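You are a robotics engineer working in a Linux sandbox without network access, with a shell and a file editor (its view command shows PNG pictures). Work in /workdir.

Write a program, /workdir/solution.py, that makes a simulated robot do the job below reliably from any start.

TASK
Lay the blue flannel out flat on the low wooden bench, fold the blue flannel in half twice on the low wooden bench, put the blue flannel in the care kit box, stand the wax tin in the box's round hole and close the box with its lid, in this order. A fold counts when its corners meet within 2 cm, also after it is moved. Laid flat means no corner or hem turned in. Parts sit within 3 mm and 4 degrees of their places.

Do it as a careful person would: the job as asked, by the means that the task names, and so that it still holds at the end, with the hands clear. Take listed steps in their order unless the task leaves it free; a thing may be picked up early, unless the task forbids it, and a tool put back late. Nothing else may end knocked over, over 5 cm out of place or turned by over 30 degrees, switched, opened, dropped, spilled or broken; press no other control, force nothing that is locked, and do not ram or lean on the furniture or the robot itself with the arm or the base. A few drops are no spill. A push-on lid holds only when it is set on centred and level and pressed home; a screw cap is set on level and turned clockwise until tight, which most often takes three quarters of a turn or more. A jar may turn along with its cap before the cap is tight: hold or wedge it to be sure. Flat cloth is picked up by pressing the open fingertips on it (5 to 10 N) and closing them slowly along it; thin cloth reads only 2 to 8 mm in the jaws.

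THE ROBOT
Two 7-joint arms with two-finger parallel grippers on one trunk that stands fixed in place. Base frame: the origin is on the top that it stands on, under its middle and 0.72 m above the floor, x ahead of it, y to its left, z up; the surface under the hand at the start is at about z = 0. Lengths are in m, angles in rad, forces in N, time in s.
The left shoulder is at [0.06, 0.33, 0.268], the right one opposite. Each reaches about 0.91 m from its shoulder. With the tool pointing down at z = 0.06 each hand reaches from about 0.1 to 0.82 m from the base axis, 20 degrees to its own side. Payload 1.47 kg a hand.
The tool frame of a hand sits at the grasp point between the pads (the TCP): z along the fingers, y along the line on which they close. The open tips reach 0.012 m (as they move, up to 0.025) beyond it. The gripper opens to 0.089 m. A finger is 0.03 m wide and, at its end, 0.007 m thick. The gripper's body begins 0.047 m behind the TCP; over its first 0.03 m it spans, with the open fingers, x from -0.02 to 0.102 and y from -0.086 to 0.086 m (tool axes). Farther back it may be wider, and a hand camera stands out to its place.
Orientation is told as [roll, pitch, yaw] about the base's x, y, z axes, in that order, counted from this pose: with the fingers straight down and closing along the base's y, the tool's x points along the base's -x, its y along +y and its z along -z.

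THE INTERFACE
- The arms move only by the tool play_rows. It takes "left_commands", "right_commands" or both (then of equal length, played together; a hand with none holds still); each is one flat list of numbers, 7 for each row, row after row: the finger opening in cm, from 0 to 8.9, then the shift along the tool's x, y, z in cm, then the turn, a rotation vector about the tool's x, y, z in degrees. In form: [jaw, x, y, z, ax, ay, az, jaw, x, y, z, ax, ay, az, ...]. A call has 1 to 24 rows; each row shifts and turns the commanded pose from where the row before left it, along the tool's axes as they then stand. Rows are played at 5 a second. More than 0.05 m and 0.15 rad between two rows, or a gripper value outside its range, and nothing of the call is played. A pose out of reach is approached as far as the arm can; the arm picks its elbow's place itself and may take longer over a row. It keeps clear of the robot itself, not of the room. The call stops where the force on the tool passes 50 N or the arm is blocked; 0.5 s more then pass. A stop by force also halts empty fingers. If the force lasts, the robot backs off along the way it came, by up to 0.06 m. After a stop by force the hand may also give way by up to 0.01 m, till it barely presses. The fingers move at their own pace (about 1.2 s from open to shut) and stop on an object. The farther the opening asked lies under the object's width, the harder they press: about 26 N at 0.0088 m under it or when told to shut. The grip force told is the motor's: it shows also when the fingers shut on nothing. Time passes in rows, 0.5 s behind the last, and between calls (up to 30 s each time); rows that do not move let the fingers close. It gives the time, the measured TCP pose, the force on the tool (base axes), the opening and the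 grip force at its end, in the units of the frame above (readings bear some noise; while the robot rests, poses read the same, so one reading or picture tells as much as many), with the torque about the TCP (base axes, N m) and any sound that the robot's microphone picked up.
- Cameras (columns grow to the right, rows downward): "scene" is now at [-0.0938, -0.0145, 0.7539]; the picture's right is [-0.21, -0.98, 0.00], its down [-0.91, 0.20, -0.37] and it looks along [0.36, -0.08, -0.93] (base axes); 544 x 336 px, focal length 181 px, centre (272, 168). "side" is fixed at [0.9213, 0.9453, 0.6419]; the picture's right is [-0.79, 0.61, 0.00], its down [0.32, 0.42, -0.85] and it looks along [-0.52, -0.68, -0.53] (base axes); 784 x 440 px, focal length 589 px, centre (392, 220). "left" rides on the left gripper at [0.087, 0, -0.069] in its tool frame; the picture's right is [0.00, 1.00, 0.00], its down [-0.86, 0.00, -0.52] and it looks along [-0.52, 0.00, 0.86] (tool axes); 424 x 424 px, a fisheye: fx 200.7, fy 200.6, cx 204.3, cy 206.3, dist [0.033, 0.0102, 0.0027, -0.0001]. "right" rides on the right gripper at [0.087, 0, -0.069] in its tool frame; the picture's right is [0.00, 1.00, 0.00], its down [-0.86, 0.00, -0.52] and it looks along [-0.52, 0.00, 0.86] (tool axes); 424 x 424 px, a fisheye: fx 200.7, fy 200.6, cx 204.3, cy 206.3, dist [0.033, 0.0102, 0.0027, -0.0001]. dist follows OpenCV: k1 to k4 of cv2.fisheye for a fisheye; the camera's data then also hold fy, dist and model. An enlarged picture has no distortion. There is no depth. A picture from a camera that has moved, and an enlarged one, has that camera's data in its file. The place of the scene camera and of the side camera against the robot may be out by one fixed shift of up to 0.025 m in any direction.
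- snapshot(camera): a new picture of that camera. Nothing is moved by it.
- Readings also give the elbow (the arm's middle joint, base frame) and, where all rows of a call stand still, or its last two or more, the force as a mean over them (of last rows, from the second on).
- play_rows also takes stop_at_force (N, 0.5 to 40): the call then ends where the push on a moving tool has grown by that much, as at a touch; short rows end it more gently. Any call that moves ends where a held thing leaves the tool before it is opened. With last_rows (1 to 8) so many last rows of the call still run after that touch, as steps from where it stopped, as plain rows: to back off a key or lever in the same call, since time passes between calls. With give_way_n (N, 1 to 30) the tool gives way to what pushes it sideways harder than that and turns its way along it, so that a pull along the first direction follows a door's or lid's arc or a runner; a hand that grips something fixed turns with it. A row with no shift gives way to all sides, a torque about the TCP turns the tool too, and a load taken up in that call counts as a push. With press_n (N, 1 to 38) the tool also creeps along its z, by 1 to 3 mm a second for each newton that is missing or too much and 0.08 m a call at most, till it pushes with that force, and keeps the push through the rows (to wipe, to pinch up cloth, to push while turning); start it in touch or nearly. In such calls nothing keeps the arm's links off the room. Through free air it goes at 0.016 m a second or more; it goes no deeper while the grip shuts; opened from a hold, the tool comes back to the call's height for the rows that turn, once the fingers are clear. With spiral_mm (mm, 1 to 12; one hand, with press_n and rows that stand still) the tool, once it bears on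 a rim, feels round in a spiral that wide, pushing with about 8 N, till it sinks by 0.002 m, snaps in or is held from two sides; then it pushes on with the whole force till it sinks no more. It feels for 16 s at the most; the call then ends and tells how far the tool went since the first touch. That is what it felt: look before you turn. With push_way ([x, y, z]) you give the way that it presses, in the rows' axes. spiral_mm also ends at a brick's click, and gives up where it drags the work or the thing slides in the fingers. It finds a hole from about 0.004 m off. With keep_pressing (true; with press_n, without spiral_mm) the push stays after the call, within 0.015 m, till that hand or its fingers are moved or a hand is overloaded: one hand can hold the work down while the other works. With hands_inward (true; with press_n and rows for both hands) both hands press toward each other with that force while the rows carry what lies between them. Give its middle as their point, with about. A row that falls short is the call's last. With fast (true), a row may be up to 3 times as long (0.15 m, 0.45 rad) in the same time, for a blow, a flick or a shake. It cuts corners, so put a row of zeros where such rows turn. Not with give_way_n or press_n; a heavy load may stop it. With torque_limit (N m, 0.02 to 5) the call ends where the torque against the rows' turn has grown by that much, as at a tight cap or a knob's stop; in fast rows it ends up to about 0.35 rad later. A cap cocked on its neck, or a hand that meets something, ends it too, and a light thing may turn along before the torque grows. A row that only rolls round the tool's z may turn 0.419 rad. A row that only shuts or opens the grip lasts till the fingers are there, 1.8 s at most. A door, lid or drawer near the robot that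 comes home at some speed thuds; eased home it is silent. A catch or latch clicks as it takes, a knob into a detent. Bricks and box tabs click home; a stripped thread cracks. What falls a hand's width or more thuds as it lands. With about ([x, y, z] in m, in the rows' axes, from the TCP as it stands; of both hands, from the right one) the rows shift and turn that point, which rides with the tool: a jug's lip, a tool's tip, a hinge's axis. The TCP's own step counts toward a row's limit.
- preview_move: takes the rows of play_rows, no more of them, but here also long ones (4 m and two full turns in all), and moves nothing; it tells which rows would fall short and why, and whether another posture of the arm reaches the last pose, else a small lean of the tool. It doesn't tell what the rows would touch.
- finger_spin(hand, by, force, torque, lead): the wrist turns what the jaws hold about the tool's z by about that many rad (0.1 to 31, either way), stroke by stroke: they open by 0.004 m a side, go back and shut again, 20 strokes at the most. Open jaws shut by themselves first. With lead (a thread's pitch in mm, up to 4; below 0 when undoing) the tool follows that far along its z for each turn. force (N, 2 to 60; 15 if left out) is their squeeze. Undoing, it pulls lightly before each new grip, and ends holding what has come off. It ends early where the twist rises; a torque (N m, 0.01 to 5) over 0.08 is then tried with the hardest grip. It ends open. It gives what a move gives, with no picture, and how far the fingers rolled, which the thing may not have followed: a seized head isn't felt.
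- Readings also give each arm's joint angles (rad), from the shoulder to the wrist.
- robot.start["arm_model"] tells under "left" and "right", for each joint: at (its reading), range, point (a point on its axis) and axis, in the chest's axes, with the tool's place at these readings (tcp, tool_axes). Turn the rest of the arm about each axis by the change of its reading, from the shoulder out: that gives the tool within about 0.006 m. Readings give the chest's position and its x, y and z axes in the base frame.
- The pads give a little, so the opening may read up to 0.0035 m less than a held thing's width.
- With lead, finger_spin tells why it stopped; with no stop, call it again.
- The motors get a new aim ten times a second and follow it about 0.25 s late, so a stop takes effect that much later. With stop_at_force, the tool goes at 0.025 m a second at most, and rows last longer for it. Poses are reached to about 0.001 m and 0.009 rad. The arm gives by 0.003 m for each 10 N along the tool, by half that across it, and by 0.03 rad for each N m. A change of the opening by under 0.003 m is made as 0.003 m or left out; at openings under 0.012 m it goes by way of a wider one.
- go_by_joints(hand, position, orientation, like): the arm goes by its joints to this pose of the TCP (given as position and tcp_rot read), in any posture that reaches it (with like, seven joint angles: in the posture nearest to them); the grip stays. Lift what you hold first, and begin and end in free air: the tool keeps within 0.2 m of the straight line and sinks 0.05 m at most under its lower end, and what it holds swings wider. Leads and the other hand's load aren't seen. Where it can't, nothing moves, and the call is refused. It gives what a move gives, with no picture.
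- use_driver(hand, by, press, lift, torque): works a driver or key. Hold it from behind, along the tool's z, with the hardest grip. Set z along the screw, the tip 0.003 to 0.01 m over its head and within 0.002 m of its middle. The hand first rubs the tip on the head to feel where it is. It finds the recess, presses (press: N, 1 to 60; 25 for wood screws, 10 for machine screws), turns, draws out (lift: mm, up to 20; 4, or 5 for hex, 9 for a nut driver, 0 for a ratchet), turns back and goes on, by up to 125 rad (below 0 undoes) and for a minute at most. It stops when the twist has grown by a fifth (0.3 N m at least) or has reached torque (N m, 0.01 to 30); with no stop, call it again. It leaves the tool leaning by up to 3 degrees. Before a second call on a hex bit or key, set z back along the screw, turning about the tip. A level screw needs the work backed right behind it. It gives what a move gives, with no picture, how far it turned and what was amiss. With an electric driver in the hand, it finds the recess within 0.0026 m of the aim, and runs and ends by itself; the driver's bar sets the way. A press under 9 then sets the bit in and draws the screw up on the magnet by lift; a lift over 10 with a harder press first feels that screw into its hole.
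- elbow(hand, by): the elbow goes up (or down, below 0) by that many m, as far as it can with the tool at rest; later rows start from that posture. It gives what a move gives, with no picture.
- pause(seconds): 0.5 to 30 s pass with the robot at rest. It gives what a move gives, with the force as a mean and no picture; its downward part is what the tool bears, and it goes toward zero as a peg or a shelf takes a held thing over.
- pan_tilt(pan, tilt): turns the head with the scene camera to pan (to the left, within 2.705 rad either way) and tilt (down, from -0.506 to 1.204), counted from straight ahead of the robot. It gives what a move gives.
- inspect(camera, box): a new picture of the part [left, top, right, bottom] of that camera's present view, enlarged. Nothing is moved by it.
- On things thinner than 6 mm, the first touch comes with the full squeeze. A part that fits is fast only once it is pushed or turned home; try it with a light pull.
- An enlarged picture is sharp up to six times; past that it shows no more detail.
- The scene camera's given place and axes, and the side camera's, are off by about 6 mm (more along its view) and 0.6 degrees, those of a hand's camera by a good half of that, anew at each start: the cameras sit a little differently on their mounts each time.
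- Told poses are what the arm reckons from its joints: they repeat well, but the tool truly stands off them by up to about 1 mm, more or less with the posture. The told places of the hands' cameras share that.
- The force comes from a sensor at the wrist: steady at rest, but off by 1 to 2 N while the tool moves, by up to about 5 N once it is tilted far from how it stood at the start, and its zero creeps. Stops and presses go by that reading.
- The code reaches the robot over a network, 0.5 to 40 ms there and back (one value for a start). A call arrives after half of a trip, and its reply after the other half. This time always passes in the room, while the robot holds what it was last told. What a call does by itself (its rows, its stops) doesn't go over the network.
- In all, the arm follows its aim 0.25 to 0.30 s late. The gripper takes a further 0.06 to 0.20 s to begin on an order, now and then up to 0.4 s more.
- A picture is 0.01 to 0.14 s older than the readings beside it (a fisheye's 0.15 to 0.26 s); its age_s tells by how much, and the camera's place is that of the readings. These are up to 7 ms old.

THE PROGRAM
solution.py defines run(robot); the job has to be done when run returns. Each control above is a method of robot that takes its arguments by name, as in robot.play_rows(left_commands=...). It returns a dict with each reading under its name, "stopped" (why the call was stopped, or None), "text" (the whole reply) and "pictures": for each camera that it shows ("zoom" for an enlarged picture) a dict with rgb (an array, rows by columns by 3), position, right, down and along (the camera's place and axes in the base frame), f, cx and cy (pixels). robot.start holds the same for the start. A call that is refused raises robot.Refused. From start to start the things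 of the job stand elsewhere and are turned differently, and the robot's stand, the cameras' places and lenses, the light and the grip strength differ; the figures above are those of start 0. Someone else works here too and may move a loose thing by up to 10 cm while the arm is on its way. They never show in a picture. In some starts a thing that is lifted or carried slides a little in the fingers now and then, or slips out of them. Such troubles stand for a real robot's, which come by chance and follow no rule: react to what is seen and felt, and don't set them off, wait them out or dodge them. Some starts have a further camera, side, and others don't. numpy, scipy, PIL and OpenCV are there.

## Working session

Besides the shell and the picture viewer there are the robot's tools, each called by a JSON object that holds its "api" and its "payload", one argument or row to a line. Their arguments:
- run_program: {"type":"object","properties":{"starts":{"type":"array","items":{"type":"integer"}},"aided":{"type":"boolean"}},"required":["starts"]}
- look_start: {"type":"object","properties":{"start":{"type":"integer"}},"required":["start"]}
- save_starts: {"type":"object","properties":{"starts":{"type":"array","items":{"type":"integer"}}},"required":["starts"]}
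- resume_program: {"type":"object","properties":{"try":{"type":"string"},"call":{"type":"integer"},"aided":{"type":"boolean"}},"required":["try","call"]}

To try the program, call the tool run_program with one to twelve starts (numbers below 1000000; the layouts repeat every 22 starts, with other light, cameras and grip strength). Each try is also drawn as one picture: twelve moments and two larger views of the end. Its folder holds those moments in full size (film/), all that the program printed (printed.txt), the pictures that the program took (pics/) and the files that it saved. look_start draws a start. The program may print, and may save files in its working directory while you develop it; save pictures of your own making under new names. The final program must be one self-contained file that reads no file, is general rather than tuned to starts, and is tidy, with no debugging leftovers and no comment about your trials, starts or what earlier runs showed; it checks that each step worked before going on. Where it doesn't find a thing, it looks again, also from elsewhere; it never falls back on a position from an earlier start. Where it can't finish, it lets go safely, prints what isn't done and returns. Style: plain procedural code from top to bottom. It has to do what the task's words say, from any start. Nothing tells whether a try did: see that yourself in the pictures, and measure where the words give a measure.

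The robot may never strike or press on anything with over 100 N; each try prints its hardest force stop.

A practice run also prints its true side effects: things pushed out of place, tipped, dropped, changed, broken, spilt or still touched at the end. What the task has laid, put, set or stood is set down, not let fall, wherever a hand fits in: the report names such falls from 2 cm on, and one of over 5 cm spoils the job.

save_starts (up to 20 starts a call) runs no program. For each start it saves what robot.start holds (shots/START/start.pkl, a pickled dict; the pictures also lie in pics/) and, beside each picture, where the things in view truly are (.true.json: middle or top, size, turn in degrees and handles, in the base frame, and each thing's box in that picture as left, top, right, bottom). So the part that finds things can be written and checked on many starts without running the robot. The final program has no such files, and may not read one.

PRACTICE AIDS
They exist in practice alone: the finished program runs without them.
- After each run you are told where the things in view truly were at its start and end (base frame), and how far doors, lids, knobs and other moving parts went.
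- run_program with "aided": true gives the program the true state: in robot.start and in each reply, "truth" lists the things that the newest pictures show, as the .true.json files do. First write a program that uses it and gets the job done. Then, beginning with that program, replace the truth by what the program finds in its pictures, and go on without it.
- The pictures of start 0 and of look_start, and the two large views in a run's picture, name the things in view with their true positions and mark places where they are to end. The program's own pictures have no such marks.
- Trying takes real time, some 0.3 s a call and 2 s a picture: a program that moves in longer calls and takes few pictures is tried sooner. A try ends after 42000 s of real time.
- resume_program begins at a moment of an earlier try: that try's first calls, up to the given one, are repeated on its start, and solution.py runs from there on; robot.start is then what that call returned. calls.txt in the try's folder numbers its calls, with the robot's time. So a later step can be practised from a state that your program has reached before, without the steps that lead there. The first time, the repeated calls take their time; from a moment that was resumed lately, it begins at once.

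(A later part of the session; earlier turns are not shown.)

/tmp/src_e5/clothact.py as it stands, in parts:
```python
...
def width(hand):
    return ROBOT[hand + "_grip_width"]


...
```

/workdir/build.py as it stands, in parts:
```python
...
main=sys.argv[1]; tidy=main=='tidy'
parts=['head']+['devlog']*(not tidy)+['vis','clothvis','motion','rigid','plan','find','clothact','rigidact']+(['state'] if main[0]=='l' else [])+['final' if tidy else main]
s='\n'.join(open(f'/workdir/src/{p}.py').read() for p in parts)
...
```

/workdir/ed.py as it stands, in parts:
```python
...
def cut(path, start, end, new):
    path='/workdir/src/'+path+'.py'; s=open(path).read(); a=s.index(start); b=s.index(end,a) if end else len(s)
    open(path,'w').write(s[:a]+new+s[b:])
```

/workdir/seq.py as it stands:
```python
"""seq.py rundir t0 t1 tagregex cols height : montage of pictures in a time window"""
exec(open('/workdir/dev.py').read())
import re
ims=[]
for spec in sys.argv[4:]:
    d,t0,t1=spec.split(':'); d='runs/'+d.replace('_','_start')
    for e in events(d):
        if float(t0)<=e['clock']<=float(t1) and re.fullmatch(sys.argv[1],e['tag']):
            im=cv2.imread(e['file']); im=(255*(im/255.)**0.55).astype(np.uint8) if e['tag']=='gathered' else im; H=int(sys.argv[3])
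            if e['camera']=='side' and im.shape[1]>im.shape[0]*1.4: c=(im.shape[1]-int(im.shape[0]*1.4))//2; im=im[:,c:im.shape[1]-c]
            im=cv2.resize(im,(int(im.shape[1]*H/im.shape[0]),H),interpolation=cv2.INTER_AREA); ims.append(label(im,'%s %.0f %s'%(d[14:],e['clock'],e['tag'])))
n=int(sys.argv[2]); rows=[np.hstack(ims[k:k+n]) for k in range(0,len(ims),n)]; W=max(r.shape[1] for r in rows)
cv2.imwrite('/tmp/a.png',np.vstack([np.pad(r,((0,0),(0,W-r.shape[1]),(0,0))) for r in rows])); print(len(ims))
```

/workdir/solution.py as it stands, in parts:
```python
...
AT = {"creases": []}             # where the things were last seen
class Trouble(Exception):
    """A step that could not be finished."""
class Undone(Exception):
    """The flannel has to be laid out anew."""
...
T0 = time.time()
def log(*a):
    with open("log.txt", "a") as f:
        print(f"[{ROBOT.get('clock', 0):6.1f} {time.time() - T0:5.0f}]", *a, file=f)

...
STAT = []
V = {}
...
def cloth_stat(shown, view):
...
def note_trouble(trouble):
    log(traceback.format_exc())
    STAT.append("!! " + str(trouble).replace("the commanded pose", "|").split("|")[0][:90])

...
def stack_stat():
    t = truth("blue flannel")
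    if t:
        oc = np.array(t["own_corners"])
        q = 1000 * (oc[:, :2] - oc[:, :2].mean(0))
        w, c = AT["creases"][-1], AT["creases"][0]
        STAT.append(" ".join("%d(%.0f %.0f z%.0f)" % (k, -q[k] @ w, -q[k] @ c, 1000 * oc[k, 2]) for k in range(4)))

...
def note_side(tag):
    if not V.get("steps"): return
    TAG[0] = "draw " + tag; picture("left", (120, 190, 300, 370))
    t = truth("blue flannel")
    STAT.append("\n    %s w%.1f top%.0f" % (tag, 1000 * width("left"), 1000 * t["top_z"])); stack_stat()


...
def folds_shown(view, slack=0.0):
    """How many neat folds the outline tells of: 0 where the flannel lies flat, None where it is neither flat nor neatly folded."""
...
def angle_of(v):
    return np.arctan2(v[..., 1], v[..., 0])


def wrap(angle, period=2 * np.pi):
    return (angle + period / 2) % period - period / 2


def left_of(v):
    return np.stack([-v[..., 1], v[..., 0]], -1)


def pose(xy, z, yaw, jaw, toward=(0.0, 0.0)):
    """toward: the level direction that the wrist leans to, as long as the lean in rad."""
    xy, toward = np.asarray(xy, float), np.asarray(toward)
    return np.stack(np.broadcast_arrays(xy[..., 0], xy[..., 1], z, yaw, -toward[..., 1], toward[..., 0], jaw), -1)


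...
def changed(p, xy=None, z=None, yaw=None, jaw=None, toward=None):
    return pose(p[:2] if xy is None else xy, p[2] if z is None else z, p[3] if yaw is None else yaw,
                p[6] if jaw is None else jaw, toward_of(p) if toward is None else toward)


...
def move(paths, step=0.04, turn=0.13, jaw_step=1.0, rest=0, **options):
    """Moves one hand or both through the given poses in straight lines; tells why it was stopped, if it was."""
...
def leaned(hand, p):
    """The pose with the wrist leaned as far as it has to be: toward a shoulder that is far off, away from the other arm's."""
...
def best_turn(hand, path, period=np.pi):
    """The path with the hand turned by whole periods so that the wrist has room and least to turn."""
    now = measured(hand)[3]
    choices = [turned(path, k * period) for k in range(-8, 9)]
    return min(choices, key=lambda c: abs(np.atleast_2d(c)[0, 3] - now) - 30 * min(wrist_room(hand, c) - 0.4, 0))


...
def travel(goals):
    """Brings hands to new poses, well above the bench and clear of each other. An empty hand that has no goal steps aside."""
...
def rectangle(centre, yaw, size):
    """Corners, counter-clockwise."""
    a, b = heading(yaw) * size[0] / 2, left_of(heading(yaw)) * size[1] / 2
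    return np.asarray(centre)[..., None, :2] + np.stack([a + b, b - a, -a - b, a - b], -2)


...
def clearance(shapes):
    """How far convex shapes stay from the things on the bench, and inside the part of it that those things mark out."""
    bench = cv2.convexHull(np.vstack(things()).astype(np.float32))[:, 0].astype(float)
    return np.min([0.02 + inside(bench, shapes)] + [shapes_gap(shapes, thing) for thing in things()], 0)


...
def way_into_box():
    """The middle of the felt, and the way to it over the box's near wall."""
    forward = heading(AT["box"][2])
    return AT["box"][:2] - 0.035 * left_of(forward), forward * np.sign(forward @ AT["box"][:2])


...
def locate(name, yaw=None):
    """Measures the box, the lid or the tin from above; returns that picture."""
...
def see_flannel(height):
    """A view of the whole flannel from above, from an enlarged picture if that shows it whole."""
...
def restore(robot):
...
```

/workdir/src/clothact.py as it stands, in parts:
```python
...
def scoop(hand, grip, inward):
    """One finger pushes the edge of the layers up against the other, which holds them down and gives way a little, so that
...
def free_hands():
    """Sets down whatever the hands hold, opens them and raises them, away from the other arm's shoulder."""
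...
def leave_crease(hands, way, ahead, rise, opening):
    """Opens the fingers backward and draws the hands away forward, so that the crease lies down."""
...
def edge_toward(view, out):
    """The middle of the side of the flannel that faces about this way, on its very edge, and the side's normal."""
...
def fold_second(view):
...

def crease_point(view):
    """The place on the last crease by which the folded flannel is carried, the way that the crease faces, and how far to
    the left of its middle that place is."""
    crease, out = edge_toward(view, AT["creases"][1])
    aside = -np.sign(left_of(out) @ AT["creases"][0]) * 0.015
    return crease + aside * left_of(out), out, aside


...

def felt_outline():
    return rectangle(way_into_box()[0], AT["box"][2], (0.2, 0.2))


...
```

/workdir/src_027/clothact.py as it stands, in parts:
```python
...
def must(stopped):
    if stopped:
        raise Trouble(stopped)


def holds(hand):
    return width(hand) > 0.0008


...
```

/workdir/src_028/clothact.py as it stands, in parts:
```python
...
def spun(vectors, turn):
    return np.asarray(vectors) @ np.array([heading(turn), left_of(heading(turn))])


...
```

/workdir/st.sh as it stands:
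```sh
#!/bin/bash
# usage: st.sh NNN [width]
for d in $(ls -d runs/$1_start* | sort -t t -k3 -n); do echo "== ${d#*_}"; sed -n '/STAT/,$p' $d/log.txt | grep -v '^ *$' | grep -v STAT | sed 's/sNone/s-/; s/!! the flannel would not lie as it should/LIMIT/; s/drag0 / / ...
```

```bash
cd /workdir && ./st.sh 059 200 | grep -v "^ *$" | awk '/== start/{p=($2!="start78"&&$2!="start80"&&$2!="start83"&&$2!="start84")} p' | cut -c1-200
```

```text
== start68
 31s s- a0.28 [ 89 100] o0.28 z64: (l2* r3)drag11 tease l2(20,24):70 tease r3(60,44):60 share0.99 
 70s s- a0.32 [ 95 100] o0.32 z47: (l2* r0) tease l2(28,16):70 tease r0(60,24):70 share0.42 
 104s s- a0.34 [106 120 178 196] o0.34 z45: (l2* rx) (28,16)z1.9 tease l2(28,16):62 
 141s s- a0.43 [ 96 119] o0.43 z40: (l2* rx) (32,58)z1.3 l6.4 (60,60)z0.6 r2.0 span253 
 198s s- a0.88 [221 275 281 294] o0.86 z17: hem0 283 lx:69/rx:51 
 226s s- a0.94 [233 289 290 292] o0.92 z15: (l1* r0) (60,60)z0.7 l2.8 (60,60)z-0.1 r2.8 span257 
 292s s- a0.95 D29/27 [259 286 289 291] o0.94 z17: hem0 299 lx:56/rx:56 
 313s s0 a1.01 D12/12 [290 293 295 296] o0.99 z8: diag 13 in45 pull8.2 
 332s s0 a1.01 D-3/-3 [292 292 293 296] o1.00 z8: way128 turn-7 tip0.35 l2.4/r2.8 sym-129,-129,131,132 l2.4/r2.8 
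 373s s1 a0.52 [2 3] o0.51 z12: hem r way-7 turn-45 tip0.55 r3.6/l4.0 sym129,-132,-134,129 l4.0/r3.6 
 416s s2 a0.28 [28] o0.27 z27: 0(7 -2 z8) 1(-20 5 z9) 2(5 -3 z4) 3(7 -1 z6) dress5 
 431s s- a0.28 [28] o0.27 z28: 0(7 -0 z7) 1(-20 5 z8) 2(5 -4 z3) 3(7 -1 z5) !! the flannel doesn't lie neatly 
 433s s2 a0.27 [28] o0.27 z28: askew0.0/1.1 peel174/104 skim l5.6/r5.2 skim l0.0/r6.4 skim l6.0/r4.4 skim l0.4 !! the fingers caught nothing 
 543s s2 a0.25 [28] o0.26 z28: askew0.0/1.1 peel173/94 skim l4.0/r4.0 span102 
 579s s- a0.46 [10 12] o0.46 z27: askew0.0/1.1 peel-53/97 skim l3.6/r0.8 skim l4.0/r2.4 skim l3.6 skim l3.2 span129 
 669s s- a0.33 [27 69] o0.33 z42: askew0.0/1.1 peel-166/184 skim l3.6/r8.0 skim l3.6/r3.2 skim l2.8 span192 LIMIT
== start69
 32s s- a0.30 [ 97 108] o0.29 z58: (l2* r3)drag36 tease l2(60,28):70 tease r3(60,18):70 share0.63 
 67s s- a0.33 [118 119] o0.32 z58: (lx r1*)drag458 tease r1(22,24):70 
 102s s- a0.39 [121 141 166 211] o0.38 z58: (l2* rx)drag207 (32,44)z0.7 l2.7 (lx* r3) (60,56)z0.1 r2.4 span257 
 180s s- a0.82 [194 280 284 292] o0.80 z26: (l1* r0) (60,60)z1.0 l2.7 (60,60)z0.4 r2.4 span257 
 248s s- a0.98 D19/15 [280 282 284 296] o0.96 z15: hem0 300 lx:39/rx:39 
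 269s s0 a1.01 D16/13 [290 292 293 294] o1.00 z11: diag 13 in45 pull8.6 
 290s s0 a0.99 D-3/-6 [287 290 291 293] o0.97 z10: way134 turn0 tip0.35 l2.7/r2.7 sym-118,-129,131,136 l2.7/r2.7 
 328s s- a0.53 [17 29] o0.52 z15: !! the flannel doesn't lie neatly 
 330s s- a0.53 [17 29] o0.52 z15: askew0.0/0.0 peel-47/255 skim l4.5/r2.7 skim l3.3 skim l2.7 span263 
 412s s- a0.84 D1/6 [254 256 270 286] o0.84 z20: hem0 292 lx:67/rx:67 
 437s s- a0.99 D6/11 [289 289 289 293] o0.98 z10: hem1 279 l2:0/r1:38 
 458s s- a0.97 D12/14 [280 286 288 295] o0.97 z10: hem2 284 lx:35/rx:35 
 479s s- a1.00 D0/7 [286 292 295 296] o0.99 z7: hem0 294 lx:45/rx:45 
 505s s- a0.86 [239 278 295 295] o0.89 z6: (l2* r3) (60,60)z0.5 l2.4 (60,60)z0.2 r2.4 span262 
 565s s- a0.99 D2/-3 [284 285 296 298] o0.96 z16: hem0 305 lx:36/rx:36 
 586s s0 a1.02 D-0/1 [295 296 296 296] o1.00 z6: way-44 turn0 tip0.35 l2.7/r2.7 sym-131,-130,130,131 l2.7/r2.7 
 629s s1 a0.52 [2 2] o0.53 z11: hem l way-7 turn-53 tip0.55 l3.3/r3.9 sym132,-131,-131,129 l4.8/r3.6 sym132,-134,-134,130 l4.8/r3.3 
 697s s2 a0.27 [29] o0.26 z21: 0(6 8 z6) 1(1 4 z1) 2(-12 -14 z1) 3(5 2 z10) dress5 
 710s s2 a0.27 [32] o0.27 z19: 0(7 8 z3) 1(1 3 z1) 2(-13 -17 z1) 3(6 7 z6) l6.0 l3.9 l3.9 
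 740s s3 a0.26 [16] o0.26 z21: 0(3 2 z14) 1(0 0 z6) 2(-6 3 z6) 3(3 -4 z17) dress5 
 753s s3 a0.27 [16] o0.27 z24: 0(4 4 z10) 1(-2 -4 z6) 2(-8 -1 z6) 3(6 2 z13) @755
 l51.6 held x8.1 z-15.0 s1.20/1.09 !! the tin has slid in the fingers l51.3 held x0.4 z-13.0 s1.07/1.09 touch8.4 spiral-0.4 top37.2 tin off1.9 @818
 lid z11.5 t0.6 l24.0 held x-1.1 z0.5 a-0.0 s1.00 touch0.5 lid z49.4 t0.4 top48.1 pressed48.1 @867
== start71
 31s s- a0.28 [ 76 111] o0.28 z54: (l2* r3)drag35 tease r3(60,32):46 
 68s s- a0.33 [111 130 167 201] o0.32 z47: (l2* r3) (56,52)z0.4 l3.0 (60,50)z0.2 r3.0 span245 
 133s s- a0.95 D32/29 [264 280 284 290] o0.94 z16: hem0 293 lx:50/rx:50 
 156s s0 a1.01 D15/10 [290 290 294 294] o0.99 z8: diag 13 in45 pull7.8 
 177s s0 a1.02 D1/-1 [290 294 294 295] o1.00 z8: way-50 turn-7 tip0.35 l3.0/r3.0 sym-129,-129,129,132 l3.0/r3.0 
 215s s1 a0.53 [5 8] o0.51 z10: hem l way17 turn-22 tip0.55 l3.7/r3.7 sym130,-132,-132,128 l3.7/r3.7 
 261s s- a0.28 [29] o0.27 z28: 0(9 -0 z2) 1(7 -7 z1) 2(-17 9 z4) 3(2 -2 z12) !! the flannel doesn't lie neatly 
 263s s- a0.28 [29] o0.27 z28: askew0.0/1.1 peel-164/106 skim l3.0/r7.0 skim r4.1 span102 
 323s s- a0.24 [109] o0.24 z45: askew0.0/1.1 peel30/110 skim l3.0/r4.8 skim r2.2 span106 
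 394s s- a0.66 [ 99 201 257 267] o0.64 z29: (l0* r1) tease r1(28,38):70 
 429s s- a0.74 [118 198 281 281] o0.72 z24: (l0* r1) (60,60)z0.1 l3.3 (32,60)z0.1 r3.0 span249 
 504s s- a0.97 D-1/3 [263 277 284 290] o0.93 z16: hem0 275 lx:37/rx:37 
 528s s0 a1.01 D7/6 [289 292 294 294] o0.99 z7: diag 31 in45 pull6.4 
 548s s0 a1.02 D0/-2 [293 293 294 296] o0.98 z8: way-53 turn-7 tip0.35 l3.0/r3.0 sym131,129,-131,-131 l3.0/r3.0 
 586s s1 a0.52 [4 5] o0.51 z11: hem l way6 turn-30 tip0.55 l4.8/r4.4 sym-133,128,132,-132 l4.8/r4.1 
 631s s2 a0.27 [13] o0.27 z21: 0(-6 1 z1) 1(-1 0 z10) 2(7 -1 z3) 3(1 -0 z3) dress5 
 644s s2 a0.27 [14] o0.27 z20: 0(-7 1 z1) 1(0 1 z7) 2(6 -1 z2) 3(0 -0 z2) l6.3 l4.1 l4.1 
 670s s3 a0.26 [14] o0.26 z24: 0(-1 4 z6) 1(-4 -4 z17) 2(5 -0 z14) 3(1 1 z11) dress4 
 682s s3 a0.26 [10] o0.26 z24: 0(-2 3 z6) 1(-2 -2 z15) 2(4 -1 z13) 3(0 1 z11) @684
 l10.4 !! the fingers missed l51.4 held x-0.0 z-13.0 s1.07/1.10 touch0.6 top36.5 tin off2.0 @778
 refused !! the left hand was stopped on its way: the left hand fell short refused lid z11.1 t0.4 l24.1 !! stopped in row 21 (left hand): the held thing left the tool;  lid z11.1 t0.4 l24.1 held x-0.3
== start72
 33s s- a0.35 [ 89 111] o0.35 z52: (l2* rx)drag195 tease l2(60,30):70 
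 62s s- a0.32 [ 89 111] o0.33 z54: (l2* rx)drag139 tease l2(28,48):70 
 89s s- a0.37 [103 105] o0.37 z48: (l2* rx)drag120 (34,60)z0.6 l2.7 (lx* r0) (60,16)z5.0 tease r0(60,16):70 (lx* r1) (42,42)z2.6 tease r1(42,42):70 (lx* r1) (60,60)z-0.8 r11.9 span246 
 236s s- a0.92 D16/12 [266 277 286 295] o0.92 z24: hem0 279 lx:51/rx:51 
 256s s0 a0.99 D21/19 [290 290 293 295] o0.98 z6: diag 31 in45 pull10.6 
 278s s0 a1.01 D1/-1 [294 295 296 296] o1.00 z5: way-51 turn-15 tip0.35 UNDER l3.2/r3.2 sym131,-132,-132,128 l3.2/r2.7 
 318s s1 a0.52 [4 5] o0.51 z12: hem l way-6 turn-45 tip0.55 l4.1/r4.3 sym131,130,-135,-131 l4.1/r4.3 
 364s s2 a0.28 [22] o0.27 z28: 0(4 1 z5) 1(6 -4 z3) 2(4 -1 z1) 3(-14 4 z1) dress5 
 379s s2 a0.28 [22] o0.27 z27: 0(4 1 z6) 1(6 -5 z3) 2(4 -1 z1) 3(-14 4 z1) l6.5 l3.5 l3.5 
 407s s3 a0.26 [6] o0.25 z26: 0(-1 2 z12) 1(1 -4 z10) 2(2 1 z7) 3(-2 1 z6) dress5 
 421s s3 a0.27 [12] o0.27 z25: 0(0 8 z11) 1(2 -3 z9) 2(1 -3 z7) 3(-3 -2 z6) @423
 l51.6 held x5.7 z-13.0 s1.23/0.97 !! the tin has slid in the fingers l51.6 held x-0.4 z-13.0 s1.15/1.07 touch0.5 top37.1 tin off1.0 @485
 lid z12.3 t1.0 l24.0 held x0.3 z0.7 a-0.2 s0.96 touch0.1 lid z49.3 t0.6 top48.1 pressed48.1 @533
== start76
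 30s s- a0.33 [ 96 108] o0.32 z53: (l2* r3) tease l2(24,38):70 tease r3(60,46):70 share0.55 
 70s s- a0.34 [106 115] o0.33 z52: (l2* r3) tease l2(46,16):54 
 99s s- a0.39 [109 111] o0.39 z47: (l2* r3) (44,16)z0.9 l2.9 (60,54)z0.4 r2.4 span265 
 165s s- a0.90 D17/20 [244 281 281 292] o0.89 z30: hem0 289 lx:70/rx:70 
 190s s0 a0.99 D21/24 [285 291 291 292] o0.98 z7: diag 13 in45 pull12.1 
 210s s0 a0.99 D0/3 [289 289 291 293] o0.98 z8: diag 13 in45 pull5.3 
 231s s0 a0.99 D-1/3 [289 289 291 292] o0.96 z8: diag 13 in45 pull5.3 
 250s s0 a0.99 D-1/2 [289 289 291 292] o0.98 z8: way-60 turn-15 tip0.35 l2.9/r2.9 sym-130,-131,128,130 l2.9/r2.9 
 290s s1 a0.51 [4 6] o0.51 z10: hem l way8 turn-22 tip0.55 l4.3/r3.1 sym130,-133,-131,126 l4.3/r3.1 
 335s s- a0.27 [16] o0.26 z22: 0(7 1 z2) 1(2 -2 z1) 2(-9 4 z1) 3(0 -4 z7) !! the flannel doesn't lie neatly 
 337s s2 a0.27 [16] o0.26 z22: askew0.0/1.1 peel-174/103 skim l3.1/r0.0 skim r0.0 skim r6.5 skim r1.2 !! the fingers caught nothing 
 443s s2 a0.26 [18] o0.26 z23: askew0.0/1.1 peel-176/97 skim l3.1/r3.6 span105 
 486s s- a0.45 [ 6 15] o0.44 z27: askew0.0/1.1 peel139/82 skim l4.1/r2.4 skim l5.3 skim l4.8 skim l5.3 span102 refused 
 579s s- a0.27 [27 44] o0.28 z54: askew0.0/1.1 peel-37/94 skim l4.3/r0.0 skim l6.5/r0.0 skim l1.7/r3.6 skim l4.8/r3.1 span102 
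 688s s- a0.42 [ 25 111] o0.42 z26: askew0.0/1.1 peel34/206 skim l0.5/r2.4 skim l1.7 skim l0.7 skim l0.0 !! the fingers caught nothing LIMIT
== start81
 31s s- a0.29 [ 81 108] o0.29 z58: (l2* rx)drag219 tease l2(60,20):70 
 59s s- a0.35 [ 96 107] o0.35 z45: (l2* rx)drag208 tease l2(60,16):70 
 87s s- a0.39 [111 122 178 203] o0.40 z38: (l2* rx)drag229 (60,58)z0.4 l2.3 (lx* r0) (60,22)z5.6 tease r0(60,22):70 (lx* r3) (60,60)z-0.3 r6.8 span249 
 194s s- a0.87 D37/30 [253 256 278 287] o0.86 z29: hem0 283 lx:63/rx:49 
 222s s0 a0.99 D20/15 [289 290 291 294] o0.97 z11: diag 13 in45 pull9.3 
 242s s0 a1.01 D8/2 [290 293 296 296] o1.00 z10: diag 13 in45 pull5.2 
 262s s0 a1.00 D4/-3 [289 293 294 296] o0.99 z10: way-59 turn-15 tip0.35 l2.3/r2.7 sym-131,-128,130,130 l2.3/r2.7 
 301s s1 a0.51 [ 5 12] o0.51 z12: hem l way-6 turn-38 tip0.55 l4.9/r4.6 sym131,-133,-132,124 l4.6/r4.2 
 344s s2 a0.27 [19] o0.26 z22: 0(7 3 z1) 1(4 -9 z1) 2(-10 5 z4) 3(-2 1 z14) dress5 
 359s s2 a0.27 [19] o0.26 z22: 0(7 3 z1) 1(4 -9 z1) 2(-10 5 z4) 3(-1 2 z13) l5.7 l4.2 l3.4 
 384s s3 a0.26 [15] o0.26 z28: 0(4 3 z9) 1(2 -6 z8) 2(1 3 z6) 3(-7 -0 z18) dress4 
 399s s3 a0.26 [16] o0.26 z28: 0(4 3 z9) 1(2 -7 z8) 2(1 3 z6) 3(-7 2 z19) @401
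 l52.1 !! stopped in row 19 (left hand): the held thing left the tool;  !! stopped in row 4 (left hand): the force on the tool changed by as much as was asked;  l50.9 held x0.7 z-15.0 s1.01/1.03 touch
 lid z11.5 t0.6 l23.9 held x1.0 z-1.1 a0.0 s1.00 touch0.7 lid z48.6 t0.3 top47.1 pressed47.1 @533
== start86
 35s s- a0.32 [ 69 105] o0.32 z66: (l2* rx)drag224 tease l2(60,28):70 
 64s s- a0.42 [ 91 104] o0.43 z66: (l2* rx)drag148 (60,60)z0.0 l2.9 (lx* r3) (60,60)z0.2 r2.5 span257 
 147s s- a0.99 D18/15 [280 285 290 291] o0.98 z13: hem0 299 lx:39/rx:39 
 168s s0 a1.00 D18/18 [289 289 292 293] o0.98 z7: diag 13 in45 pull10.4 
 187s s0 a1.00 D1/-0 [288 292 293 294] o0.99 z8: way-52 turn-7 tip0.35 l2.9/r2.9 sym-130,-132,125,129 l2.9/r2.9 
 227s s1 a0.52 [2 4] o0.51 z10: hem l way-8 turn-45 tip0.55 l4.7/r3.2 sym130,-131,-132,129 l4.7/r3.2 
 265s s2 a0.27 [18] o0.27 z20: 0(7 1 z2) 1(3 -3 z1) 2(-11 5 z3) 3(1 -3 z9) dress5 
 278s s2 a0.27 [18] o0.27 z19: 0(6 0 z2) 1(3 -4 z1) 2(-11 5 z3) 3(2 -1 z7) l6.1 l4.0 l3.6 
 303s s3 a0.26 [11] o0.26 z24: 0(4 0 z9) 1(2 -3 z8) 2(1 2 z7) 3(-7 1 z12) dress5 
 317s s3 a0.26 [9] o0.26 z22: 0(3 -0 z9) 1(1 -4 z8) 2(-0 2 z7) 3(-4 3 z10) @319
 l51.1 held x0.7 z-13.0 s1.05/0.84 touch0.5 top36.1 tin off1.8 @359
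 lid z11.5 t1.0 l23.9 held x0.9 z-0.6 a-0.1 s1.00 touch0.2 lid z48.7 t0.7 top47.2 pressed47.2 @409
== start87
 32s s- a0.28 [ 68 113] o0.28 z51: (l2* r3)drag40 (58,54)z-0.4 l2.9 (58,52)z0.4 r2.9 span251 
 105s s- a0.96 D25/30 [276 278 285 289] o0.94 z15: hem0 283 lx:40/rx:40 
 129s s0 a1.01 D16/19 [287 289 295 297] o0.99 z9: diag 13 in45 pull10.5 
 152s s0 a1.01 D-1/1 [289 293 297 297] o1.00 z7: way-56 turn-7 tip0.35 l2.9/r2.9 sym-129,-128,129,134 l2.9/r2.9 
 192s s1 a0.52 [3 6] o0.51 z11: hem l way11 turn-22 tip0.55 l4.1/r4.1 sym131,-132,-133,129 l4.1/r4.1 
 239s s2 a0.27 [17] o0.27 z16: 0(7 0 z2) 1(1 -4 z1) 2(-10 5 z1) 3(2 -1 z8) dress5 
 253s s2 a0.27 [17] o0.27 z16: 0(6 -0 z2) 1(1 -4 z1) 2(-10 5 z1) 3(2 -0 z8) l6.4 l4.1 l4.1 
 282s s3 a0.25 [16] o0.26 z26: 0(4 3 z9) 1(0 0 z7) 2(-3 6 z7) 3(-2 -9 z13) dress4 
 295s s3 a0.26 [14] o0.26 z25: 0(4 2 z9) 1(0 -0 z7) 2(-3 5 z7) 3(-1 -7 z13) @297
 l50.8 held x-0.7 z-11.0 s1.04/1.07 touch9.3 spiral-0.3 top36.0 tin off2.9 @346
 lid z11.1 t0.1 l24.1 held x-0.6 z2.6 a-0.1 s1.00 touch0.1 lid z49.4 t0.1 top46.8 pressed46.8 @393
```

```bash
cd /workdir && sed -n 1932,1958p runs/060_start13/solution.py; cat src/plan.py; cat src/devlog.py | sed -n 95,167p
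```

```text
def stack_grip(view):
    """The place on the last crease by which the folded flannel is taken, beside its middle toward the heavier side of the
    hems, and the way that the crease faces."""
    crease, out = edge_toward(view, AT["creases"][1])
    aside = -np.sign(left_of(out) @ AT["creases"][0]) * 0.015
    return crease + aside * left_of(out), out, aside


def draw_stack(point, out, stops, way):
    """Takes the folded flannel by its last crease and draws it through stops (place and height) till the crease faces this way."""
    grip, turn = pose(point - 0.011 * out, 0.01, angle_of(out) + np.pi / 2, 0.042, 0.07 * out), wrap(angle_of(way) - angle_of(out))
    held = changed(grip, xy=point - 0.027 * out, z=0.04, jaw=0, toward=(0, 0))
    path = best_turn("left", [grip, held] + [leaned("left", pose(xy, z, grip[3] + turn, 0)) for xy, z in stops])
    travel({"left": changed(path[0], z=0.1)})
    scoop("left", path[0], -out)
    must(move({"left": path[1]}, step=0.015, rest=2))
    note_bite(["left"])
    if not holds("left"):
        raise Trouble("the fingers caught nothing")
    if width("left") > 0.007:
        raise Undone("the layers have bunched between the fingers")
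    AT["flannel"], AT["creases"] = stops[-1][0] - 0.055 * way, [spun(known, turn) for known in AT["creases"]]
    note_moves(path[2:])
    must(move({"left": path[2:]}, step=0.02))
    leave_crease(["left"], way, 0.02, 0.025, 0.026)



# ---------------------------------------------------------------- where to work

def rectangle(centre, yaw, size):
    """Corners, counter-clockwise."""
    a, b = heading(yaw) * size[0] / 2, left_of(heading(yaw)) * size[1] / 2
    return np.asarray(centre)[..., None, :2] + np.stack([a + b, b - a, -a - b, a - b], -2)


def outside(shape, other):
    """How far the points of other lie beyond the best-parting edge of a convex, counter-clockwise shape."""
    edges = np.roll(shape, -1, -2) - shape
    edges = edges / np.linalg.norm(edges, axis=-1, keepdims=True)
    return cross(other[..., None, :, :] - shape[..., :, None, :], edges[..., :, None, :]).min(-1).max(-1)


def inside(shape, other):
    """How far all points of other lie within a convex, counter-clockwise shape."""
    edges = np.roll(shape, -1, 0) - shape
    return (cross(edges[:, None], other[..., None, :, :] - shape[:, None]) / np.linalg.norm(edges, axis=1)[:, None]).min((-2, -1))


def shapes_gap(a, b):
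    return np.maximum(outside(a, b), outside(b, a))


def footprint(name):
    return rectangle(AT[name], AT[name][2], BOX)


def things():
    """The outlines of all that stands on the bench but the flannel."""
    return [footprint("box"), footprint("lid"), rectangle(AT["tin"], 0, (2 * TIN_RADIUS,) * 2), rectangle((0, 0), 0, (0.18, 0.12)),
            *(rectangle(SHOULDER[hand], 0, (0.13, 0.13)) for hand in HANDS)]


def clearance(shapes):
    """How far convex shapes stay from the things on the bench, and inside the part of it that those things mark out."""
    bench = cv2.convexHull(np.vstack(things()).astype(np.float32))[:, 0].astype(float)
    return np.min([0.02 + inside(bench, shapes)] + [shapes_gap(shapes, thing) for thing in things()], 0)


def finger_room(p):
    """The gap between the fingers of a hand that stands on the bench and the things on it."""
    return min(shapes_gap(rectangle(p, p[3], (0.03, p[6] + 0.02)), thing) for thing in things())


def point_gaps(points, shape):
    """How far each point lies outside a convex, counter-clockwise shape."""
    return outside(shape, points[..., None, :])


def places(yaws):
    """A grid of places in front of the robot, each with all these directions."""
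    x, y, yaw = (g.ravel() for g in np.meshgrid(np.arange(0.24, 0.56, 0.01), np.arange(-0.3, 0.31, 0.01), yaws))
    return np.stack([x, y], 1), heading(yaw)


def work_place(trailing):
    """Where to lay the flannel: its middle and the direction from the right hand to the left. trailing is +1 where the
    flannel is to lie to the left of that direction, else -1."""
    centre, along = places(np.radians(np.arange(0, 181, 7.5)))
    across = along * SIDE / 2
    ahead = left_of(across)
    front, rear = (1.3, 1.0) if trailing > 0 else (1.0, 1.3)
    room = clearance(centre[:, None] + np.stack([across + front * ahead, front * ahead - across, -across - rear * ahead, across - rear * ahead], 1))
    back = trailing * ahead
    arms = np.min([pair_room(centre + 0.9 * across + k * back, centre - 0.9 * across + k * back) for k in (1.5, -0.9)], 0)
    for hand, sign in zip(HANDS, (1, -1)):
        arms = np.minimum(arms, 0.665 - np.linalg.norm(centre + 0.9 * sign * across + 1.5 * back - SHOULDER[hand], axis=1))
    best = (np.minimum(room, arms + 0.015) + 0.1 * np.minimum(arms, 0.05) + 0.1 * np.minimum(room, 0.05)).argmax()
    log("work place", centre[best], along[best], "room", room[best], "arms", arms[best])
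    return centre[best], along[best]


def drag_end(hand, anchor, start):
    """Where a hand can drag the flannel to, away from the anchor, so that it trails over free bench within the other hand's reach."""
    way = heading(np.radians(np.arange(0, 360, 5)))
    end, tail, side = anchor + 0.37 * way, anchor + 0.1 * way, 0.07 * left_of(way)
    room = clearance(np.stack([end + side, tail + side, tail - side, end - side], 1))
    arms = pair_room(end, tail) if hand == "left" else pair_room(tail, end)
    best = (np.minimum(np.minimum(room, arms), 0.03) - 0.05 * np.linalg.norm(end - start, axis=1)).argmax()
    log("drag end", hand, anchor, end[best], room[best], arms[best])
    return end[best]


def spun(vectors, turn):
    vectors = np.asarray(vectors)
    return vectors[..., :1] * heading(turn) + vectors[..., 1:] * left_of(heading(turn))


def arm_room(paths, period):
    """The room for both arms and wrists along paths, given by stop and by choice. The hands may be turned by whole periods."""
    rooms = [pair_room(*(paths[hand][..., :2] + 0.3 * toward_of(paths[hand]) for hand in HANDS)).min(0)]
    for hand, path in paths.items():
        turns = wrist_turn(hand, path)
        rooms.append(0.12 * (2.85 - np.ptp(turns, axis=0) / 2 - np.abs(wrap((turns.max(0) + turns.min(0)) / 2, period))))
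    return np.min(rooms, 0)


def side_by_side(ends, across):
    """The grips for the second fold, at the two long edges of the doubled flannel. The hands turn their cameras away from
    each other and lean outward, so that the pads' outer corners bear on the edges."""
    return {hand: pose(ends[hand] - 0.017 * sign * across, 0.012, angle_of(-sign * across), 0.045, 0.25 * sign * across) for hand, sign in zip(HANDS, (1, -1))}


def second_room(middle, across):
    """The room for the grips of the second fold; across leads from the right hand to the left."""
    grips = side_by_side({"left": middle + SIDE / 4 * across, "right": middle - SIDE / 4 * across}, across)
    return arm_room({hand: grip[None] for hand, grip in grips.items()}, 2 * np.pi)


def before_second(middle, way):
    """How well a first fold that lies here suits the second, which is to face the box."""
    aside = way @ left_of(way_into_box()[1])
    return np.minimum(np.maximum(second_room(middle, way), second_room(middle, -way)), 0.025) + 0.03 * np.abs(aside) - 0.0025 * aside


def way_into_box():
    """The middle of the felt, and the way to it over the box's near wall."""
    forward = heading(AT["box"][2])
    return AT["box"][:2] - 0.035 * left_of(forward), forward * np.sign(forward @ AT["box"][:2])


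def before_box(middle, way):
    """How well a second fold that lies here suits being drawn into the box by its crease."""
    felt, forward = way_into_box()
    return 0.15 * np.minimum(((felt - 0.17 * forward - middle) * way).sum(-1), 0.08) + 0.015 * way @ forward


def crease_ahead(grips):
    """How far ahead of the middle of a fold the fingertips lay it down: the gathered ridge lies down beyond them."""
    return SIDE / 4 + 0.0145 - (grips["left"][6] + grips["right"][6]) / 4


def landing_place(grips, landing, outlook):
    """Where to lay a fold down: its middle, the way from there to its crease, and how far the hands turn meanwhile."""
    pivot, across = (grips["left"][:2] + grips["right"][:2]) / 2, grips["left"][:2] - grips["right"][:2]
    turns = angle_of(across) + np.radians(np.arange(-67.5, 68, 7.5))
    middle, way = places(np.r_[turns - np.pi / 2, turns + np.pi / 2])
    turn, length = wrap(angle_of(left_of(way)) - angle_of(across), np.pi), np.linalg.norm(across) + 0.03
    paths = {hand: np.array([np.broadcast_to(grip, (len(turn), 7))] + [
        pose(middle + (crease_ahead(grips) - behind) * way + spun(grip[:2] - pivot, turn), z, grip[3] + turn, 0, spun(toward_of(grip), turn) + tip * way)
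        for behind, z, tip in (landing[0], (-0.03, 0.01, landing[-1][2]))]) for hand, grip in grips.items()}
    rooms = np.array([clearance(rectangle(middle - 0.01 * way, angle_of(way), (0.2, length))),
                      shapes_gap(rectangle(middle + 0.1 * way, angle_of(way), (0.14, length)), footprint("box")),
                      arm_room(paths, 2 * np.pi if length < 0.2 else np.pi)])
    best = (2 * np.minimum(rooms.min(0), 0.02) + 0.1 * np.minimum(rooms, 0.06).sum(0) + outlook(middle, way, turn) - 0.003 * np.abs(turn)).argmax()
    log("landing", middle[best], "way %.0f turn %.0f" % (np.degrees(angle_of(way[best])), np.degrees(turn[best])), rooms[:, best], outlook(middle[best], way[best], turn[best]).round(3))
    return middle[best], way[best], turn[best]
    t = truth("blue flannel")
    if t:
        a, b = grips["left"][:2], grips["right"][:2]
        oc = np.array(t["own_corners"])
        STAT.append("sym" + ",".join("%.0f" % (1000 * v) for v in cross(unit(a - b), oc[:, :2] - a)))

def note_stack(view, expected):
    if expected < 1 or not squarely(view) or view["area"] > 0.6 * SIDE**2 or "creases" not in AT:
        return
    corners = corners_of(view)
    order = np.argsort(corners @ np.sum(AT["creases"], 0))[:1 if len(AT["creases"]) == 2 else 2]
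    boxed = point_gaps(AT["flannel"], footprint("box")) < 0
    for k in order:
        out = unit(unit(corners[k] - corners[k - 1]) + unit(corners[k] - corners[k - 3]))
        at = corners[k] - 0.012 * out
        yaw = best_turn("left", pose(at, 0.1, angle_of(-out), 0), 2 * np.pi)[3]
        for tag, height, ahead in (("stack above", 0.19, 0.0), ("stack aslant", 0.155, 0.11))[len(AT["creases"]) == 1:2 - boxed]:
            TAG[0] = "stack plain"
            try:
                pic = look_down(at, height, yaw, ahead=ahead)
            except Trouble:
                continue
            TAG[0] = tag
            enlarged(pic, np.c_[rectangle(at, 0, (0.06, 0.06)), np.full(4, 0.005)])

def stack_stat():
    t = truth("blue flannel")
    if t:
        oc = np.array(t["own_corners"])
        q = 1000 * (oc[:, :2] - oc[:, :2].mean(0))
        w, c = AT["creases"][-1], AT["creases"][0]
        STAT.append(" ".join("%d(%.0f %.0f z%.0f)" % (k, -q[k] @ w, -q[k] @ c, 1000 * oc[k, 2]) for k in range(4)))

def note_view(hand, tag):
    TAG[0] = "take " + tag
    show(tag, hand)
    picture(hand, (130, 200, 290, 360))

def note_profile(tag, point):
    TAG[0] = tag + " hand"
    picture(V["hem hand"], (90, 110, 330, 350))
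    t = truth("blue flannel")
    if t:
        oc, hand = np.array(t["own_corners"]), (measured("left") + measured("right")) / 2
        STAT.append("\n    %s %s" % (tag[5:], np.round(1000 * (hand[2] - oc[:, 2] if tag == "fold top" else (hand[:2] - oc[:, :2]) @ AT["creases"][-1])).astype(int)))
    spy(tag, point, 0.17)

def note_along(tag, way, first=False):
    TAG[0] = "iron " + tag
    picture(V["hem hand"], (90, 130, 330, 370))
    t = truth("blue flannel")
    if first:
        V["origin"] = measured(V["hem hand"])[:2]
    if t:
        oc = np.array(t["own_corners"])
        STAT.append("\n    %s %s z%.0f F%.1f" % (tag, np.round(1000 * (V["origin"] - oc[:, :2]) @ way).astype(int), 1000 * t["top_z"], ROBOT[V["hem hand"] + "_wrist_force"][2]))
    if V.get("spy"):
        spy("iron side " + tag, np.r_[V["origin"], 0.01], 0.07)

def note_moves(path):
    if not V.get("steps"): return
    for p in path:
        must(move({"left": p}, step=0.02))
        TAG[0] = "draw"; picture("left", (60, 100, 360, 400))
        STAT.append("\n    z%.0f w%.1f" % (1000 * p[2], 1000 * width("left"))); stack_stat()
        spy("draw side", np.r_[p[:2] - 0.04 * AT["creases"][-1], 0.03], 0.12)
    path[:] = path[-1]

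def note_side(tag):
    if not V.get("steps"): return
    TAG[0] = "draw " + tag; picture("left", (120, 190, 300, 370))
    t = truth("blue flannel")
    STAT.append("\n    %s w%.1f top%.0f" % (tag, 1000 * width("left"), 1000 * t["top_z"])); stack_stat()
```

```bash
cd /workdir && cp src/clothact.py /tmp/clothact_repinch.py && PYTHONPATH=. python3 - <<'E'
from ed import *
cut('clothact','def crease_point(view):','def felt_outline():','''def crease_point(view, aside):
    """A place on the last crease, so far beside its middle toward the hems; the way that the crease faces; and how far to the
    left of its middle that place is."""
    crease, out = edge_toward(view, AT["creases"][1])
    left = -np.sign(left_of(out) @ AT["creases"][0]) * aside
    return crease + left * left_of(out), out, left


def draw_stack(point, out, stops, way):
    """Takes the folded flannel by its last crease and draws it through stops (place and height) till the crease faces this way."""
    grip, turn = pose(point - 0.011 * out, 0.01, angle_of(out) + np.pi / 2, 0.042, 0.07 * out), wrap(angle_of(way) - angle_of(out))
    held = changed(grip, xy=point - 0.027 * out, z=0.04, jaw=0, toward=(0, 0))
    path = best_turn("left", [grip, held] + [leaned("left", pose(xy, z, grip[3] + turn, 0)) for xy, z in stops])
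    travel({"left": changed(path[0], z=0.1)})
    scoop("left", path[0], -out)
    note_side("scooped")
    must(move({"left": path[1]}, step=0.015, rest=2))
    note_side("lifted")
    if not holds("left"):
        raise Trouble("the fingers caught nothing")
    if width("left") > V["jam"]:
        raise Undone("the layers have bunched between the fingers")
    AT["flannel"], AT["creases"] = stops[-1][0] - 0.055 * way, [spun(known, turn) for known in AT["creases"]]
    must(move({"left": path[2:]}, step=0.02))
    leave_crease(["left"], way, 0.02, 0.025, 0.026)


def even_out(view):
    """Lifts the folded flannel by its last crease and draws it along the bench, so that the lowest layer trails out to its length."""
    point, out, _ = crease_point(view, V["even"])
    far = next((far for far in V["far"] if clearance(rectangle(point + far * out, angle_of(out), (0.06, 0.17))) > 0), 0.04)
    STAT.append("even%.0f far%.0f" % (1000 * V["even"], 1000 * far))
    draw_stack(point, out, [(point + (far - behind) * out, z) for behind, z in ((min(0.125, far + 0.027), 0.08), (min(0.085, far + 0.01), 0.08), (0.06, 0.045), (0.02, 0.011))], out)


def into_box(view):
    """Draws the folded flannel low over the box's near wall onto the felt."""
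    locate("box")
    (point, out, left), (felt, forward) = crease_point(view, V["box"]), way_into_box()
    stops = ((-0.17, 0.035), (-0.135, 0.07), (-0.07, 0.07), (0.01, 0.05), (0.055, 0.016))
    draw_stack(point, out, [(felt + left * left_of(forward) + ahead * forward, z) for ahead, z in stops], forward)


''')
E
cat > src/l7.py <<'E'

def run(robot):
    restore(robot)
    V.update({"steps": 1, "jam": 0.02, "even": -0.02, "box": 0.015, "far": (0.055,)})
    V.update(XVAR)
    try:
        view = see_flannel(0.33)
        fold_second(view)
        view = see_flannel(0.26); cloth_stat(folds_shown(view), view); stack_stat()
        for V["even"] in (-0.02, 0.015):
            even_out(view)
            view = see_flannel(0.26); cloth_stat(folds_shown(view), view); stack_stat()
        into_box(view)
        view = see_flannel(0.26); cloth_stat(folds_shown(view), view); stack_stat()
    except (Trouble, Undone) as e:
        note_trouble(e); free_hands()
    log("STAT", *STAT)
    print(*STAT, "real", round(time.time() - T0))
E
python3 build.py l7 && cat ed.py && grep -n "def leave_crease" -A14 solution.py | head -5
```

```text
def sub(path, old, new, count=1):
    path='/workdir/src/'+path+'.py'; s=open(path).read()
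    assert old in s, (path, old[:60])
    open(path,'w').write(s.replace(old,new,count))
def cut(path, start, end, new):
    path='/workdir/src/'+path+'.py'; s=open(path).read(); a=s.index(start); b=s.index(end,a) if end else len(s)
    open(path,'w').write(s[:a]+new+s[b:])
1805:def leave_crease(hands, way, ahead, rise, opening):
1806-    """Opens the fingers backward and draws the hands away forward, so that the crease lies down."""
1807-    paths = {}
1808-    for hand in hands:
1809-        p = changed(measured(hand), jaw=0.016)
```

{"api": "resume_program", "payload": {
  "try": "048_start13",
  "call": 145,
  "aided": true
}}

```text
start 13: the program ran to its end; ended at 308 s after 70 calls; force stops 0; side effects: none; picture: runs/062_start13/film.png
truly, at the start (base frame, m): blue flannel middle [0.359, 0.099, 0.017], its own corners [[0.329, 0.005, 0.008], [0.42, 0.082, 0.002], [0.388, 0.195, 0.003], [0.251, 0.062, 0.002]], 28% lying open; low wooden bench top [0.297, 0.17, 0.0], turned 45.0 degrees; care kit box inside top [0.711, 0.23, 0.005], turned 45.0 degrees; red wax tin middle [0.126, -0.011, 0.016], turned 74.0 degrees; maple box lid middle [0.22, -0.223, 0.018], turned 43.0 degrees
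truly, at the end (base frame, m): blue flannel middle [0.699, 0.231, 0.009], its own corners [[0.594, 0.223, 0.009], [0.598, 0.222, 0.006], [0.601, 0.24, 0.006], [0.616, 0.235, 0.012]], 27% lying open; low wooden bench top [0.297, 0.17, 0.0], turned 45.0 degrees; care kit box inside top [0.711, 0.23, 0.005], turned 45.0 degrees; red wax tin middle [0.126, -0.011, 0.016], turned 74.0 degrees; maple box lid middle [0.22, -0.223, 0.018], turned 43.0 degrees; care kit box middle [0.686, 0.254, 0.022], turned 45.0 degrees
hem l way13 turn-22 tip0.55 l4.4/r3.2 sym131,-132,-134,127 l4.4/r3.2 
 248s s2 a0.27 [19] o0.27 z20: 0(6 3 z2) 1(4 -5 z1) 2(-11 7 z2) 3(1 -4 z8) even-20 far55 l7.2 
    scooped w7.2 top20 0(6 3 z2) 1(4 -5 z1) 2(-12 6 z2) 3(1 -4 z8) 
    lifted w4.4 top52 0(7 2 z2) 1(4 -5 z1) 2(-11 7 z3) 3(1 -4 z8) 
 265s sNone a0.27 [19] o0.27 z20: 0(7 1 z3) 1(4 -5 z1) 2(-10 7 z3) 3(-1 -3 z8) even15 far55 l7.2 
    scooped w7.2 top42 0(7 2 z2) 1(5 -5 z1) 2(-11 7 z2) 3(-1 -3 z8) 
    lifted w5.2 top57 0(8 0 z3) 1(6 -6 z1) 2(-8 6 z3) 3(-6 -1 z8) 
 285s sNone a0.27 [19] o0.27 z28: 0(9 1 z3) 1(6 -5 z1) 2(-9 6 z3) 3(-7 -2 z8) l10.8 
    scooped w10.8 top23 0(9 1 z3) 1(7 -6 z1) 2(-9 6 z3) 3(-7 -1 z8) 
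    lifted w10.4 top52 0(9 0 z3) 1(8 -5 z1) 2(-7 6 z3) 3(-10 -1 z8) 
 308s sNone a0.27 [25] o0.27 z36: 0(11 2 z9) 1(9 -2 z6) 2(-7 7 z6) 3(-13 -7 z12) real 1159
```

```bash
cd /workdir && python3 seq.py 'draw.*|zoom' 5 300 062_13:245:330
```

```text
10
```

View /tmp/a.png

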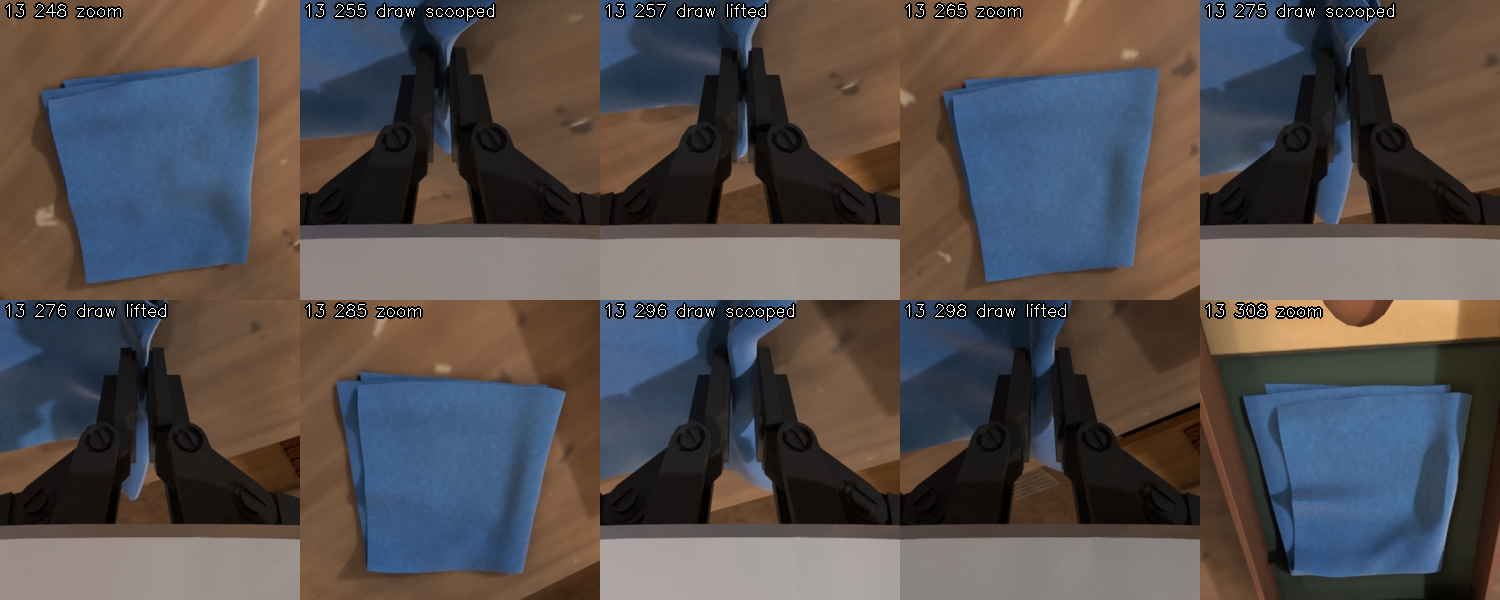

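```bash
cd /workdir; for r in 049 050 051 052 053 054 055 056 057 058; do for d in runs/${r}_*; do echo "$d: $(grep -h 'V.update' $d/solution.py | cut -c1-260 | tr '\n' ' ')"; break; done; done
```

```text
runs/049_start1: 
runs/050_start2: 
runs/051_start13:     V.update({"in": 0.025, "lean": 0.3, "after": 0.05, "g": 0.045, "lifts": (0.001, 0.02, 0.035, 0.05), "pitch": 0.0, "press": 6, "draw": 0.007})     V.update({}) 
runs/052_start13:     V.update({"in": 0.025, "lean": 0.3, "after": 0.05, "g": 0.045, "lifts": (0.001, 0.02, 0.035, 0.05), "pitch": 0.0, "press": 6, "z": 0.007, "draw": 0.007})     V.update({"in":0.018,"lean":0.2,"after":0.05,"g":0.045,"lifts":(0.001,0.015,0.03),"press":0,"z":0.004}) 
runs/053_start26:     V.update({"limit": 275, "more": 50, "go on": 0, "tries": 6, "thick": 0.0015, "tease": 0.07, "lead": 12, "draw": 0.007, "along": 0.021,     V.update({}) 
runs/054_start13:     V.update({"in": 0.010, "drag": 0, "roll": 0.15, "low": 0.03, "tip": 0.55, "draw": 0.007, "box": 0})     V.update({}) 
runs/055_start13:     V.update({"in": 0.010, "drag": 0, "roll": 0.15, "low": 0.0125, "tip": 0.55, "draw": 0.007, "box": 1, "iron": 1, "iron z": 0.005, "spy": 1})     V.update({}) 
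runs/056_start44:     V.update({"limit": 290, "more": 55, "go on": 0, "tries": 10, "thick": 0.0015, "tease": 0.07, "lead": 12, "draw": 0.007, "along": 0.021,     V.update({}) 
runs/057_start13:     V.update({"in": 0.010, "drag": 0.008, "steps": 1, "roll": 0.15, "low": 0.0125, "tip": 0.55, "draw": 0.007, "box": 1, "iron": 0, "iron z": 0.005, "spy": 1})     V.update({}) 
runs/058_start13:     V.update({"in": 0.010, "drag": 0.008, "rub": 0.018, "rub n": 3, "roll": 0.15, "low": 0.0125, "tip": 0.55, "draw": 0.007, "box": 1, "iron": 0, "iron z": 0.005, "spy": 1})     V.update({}) 
```

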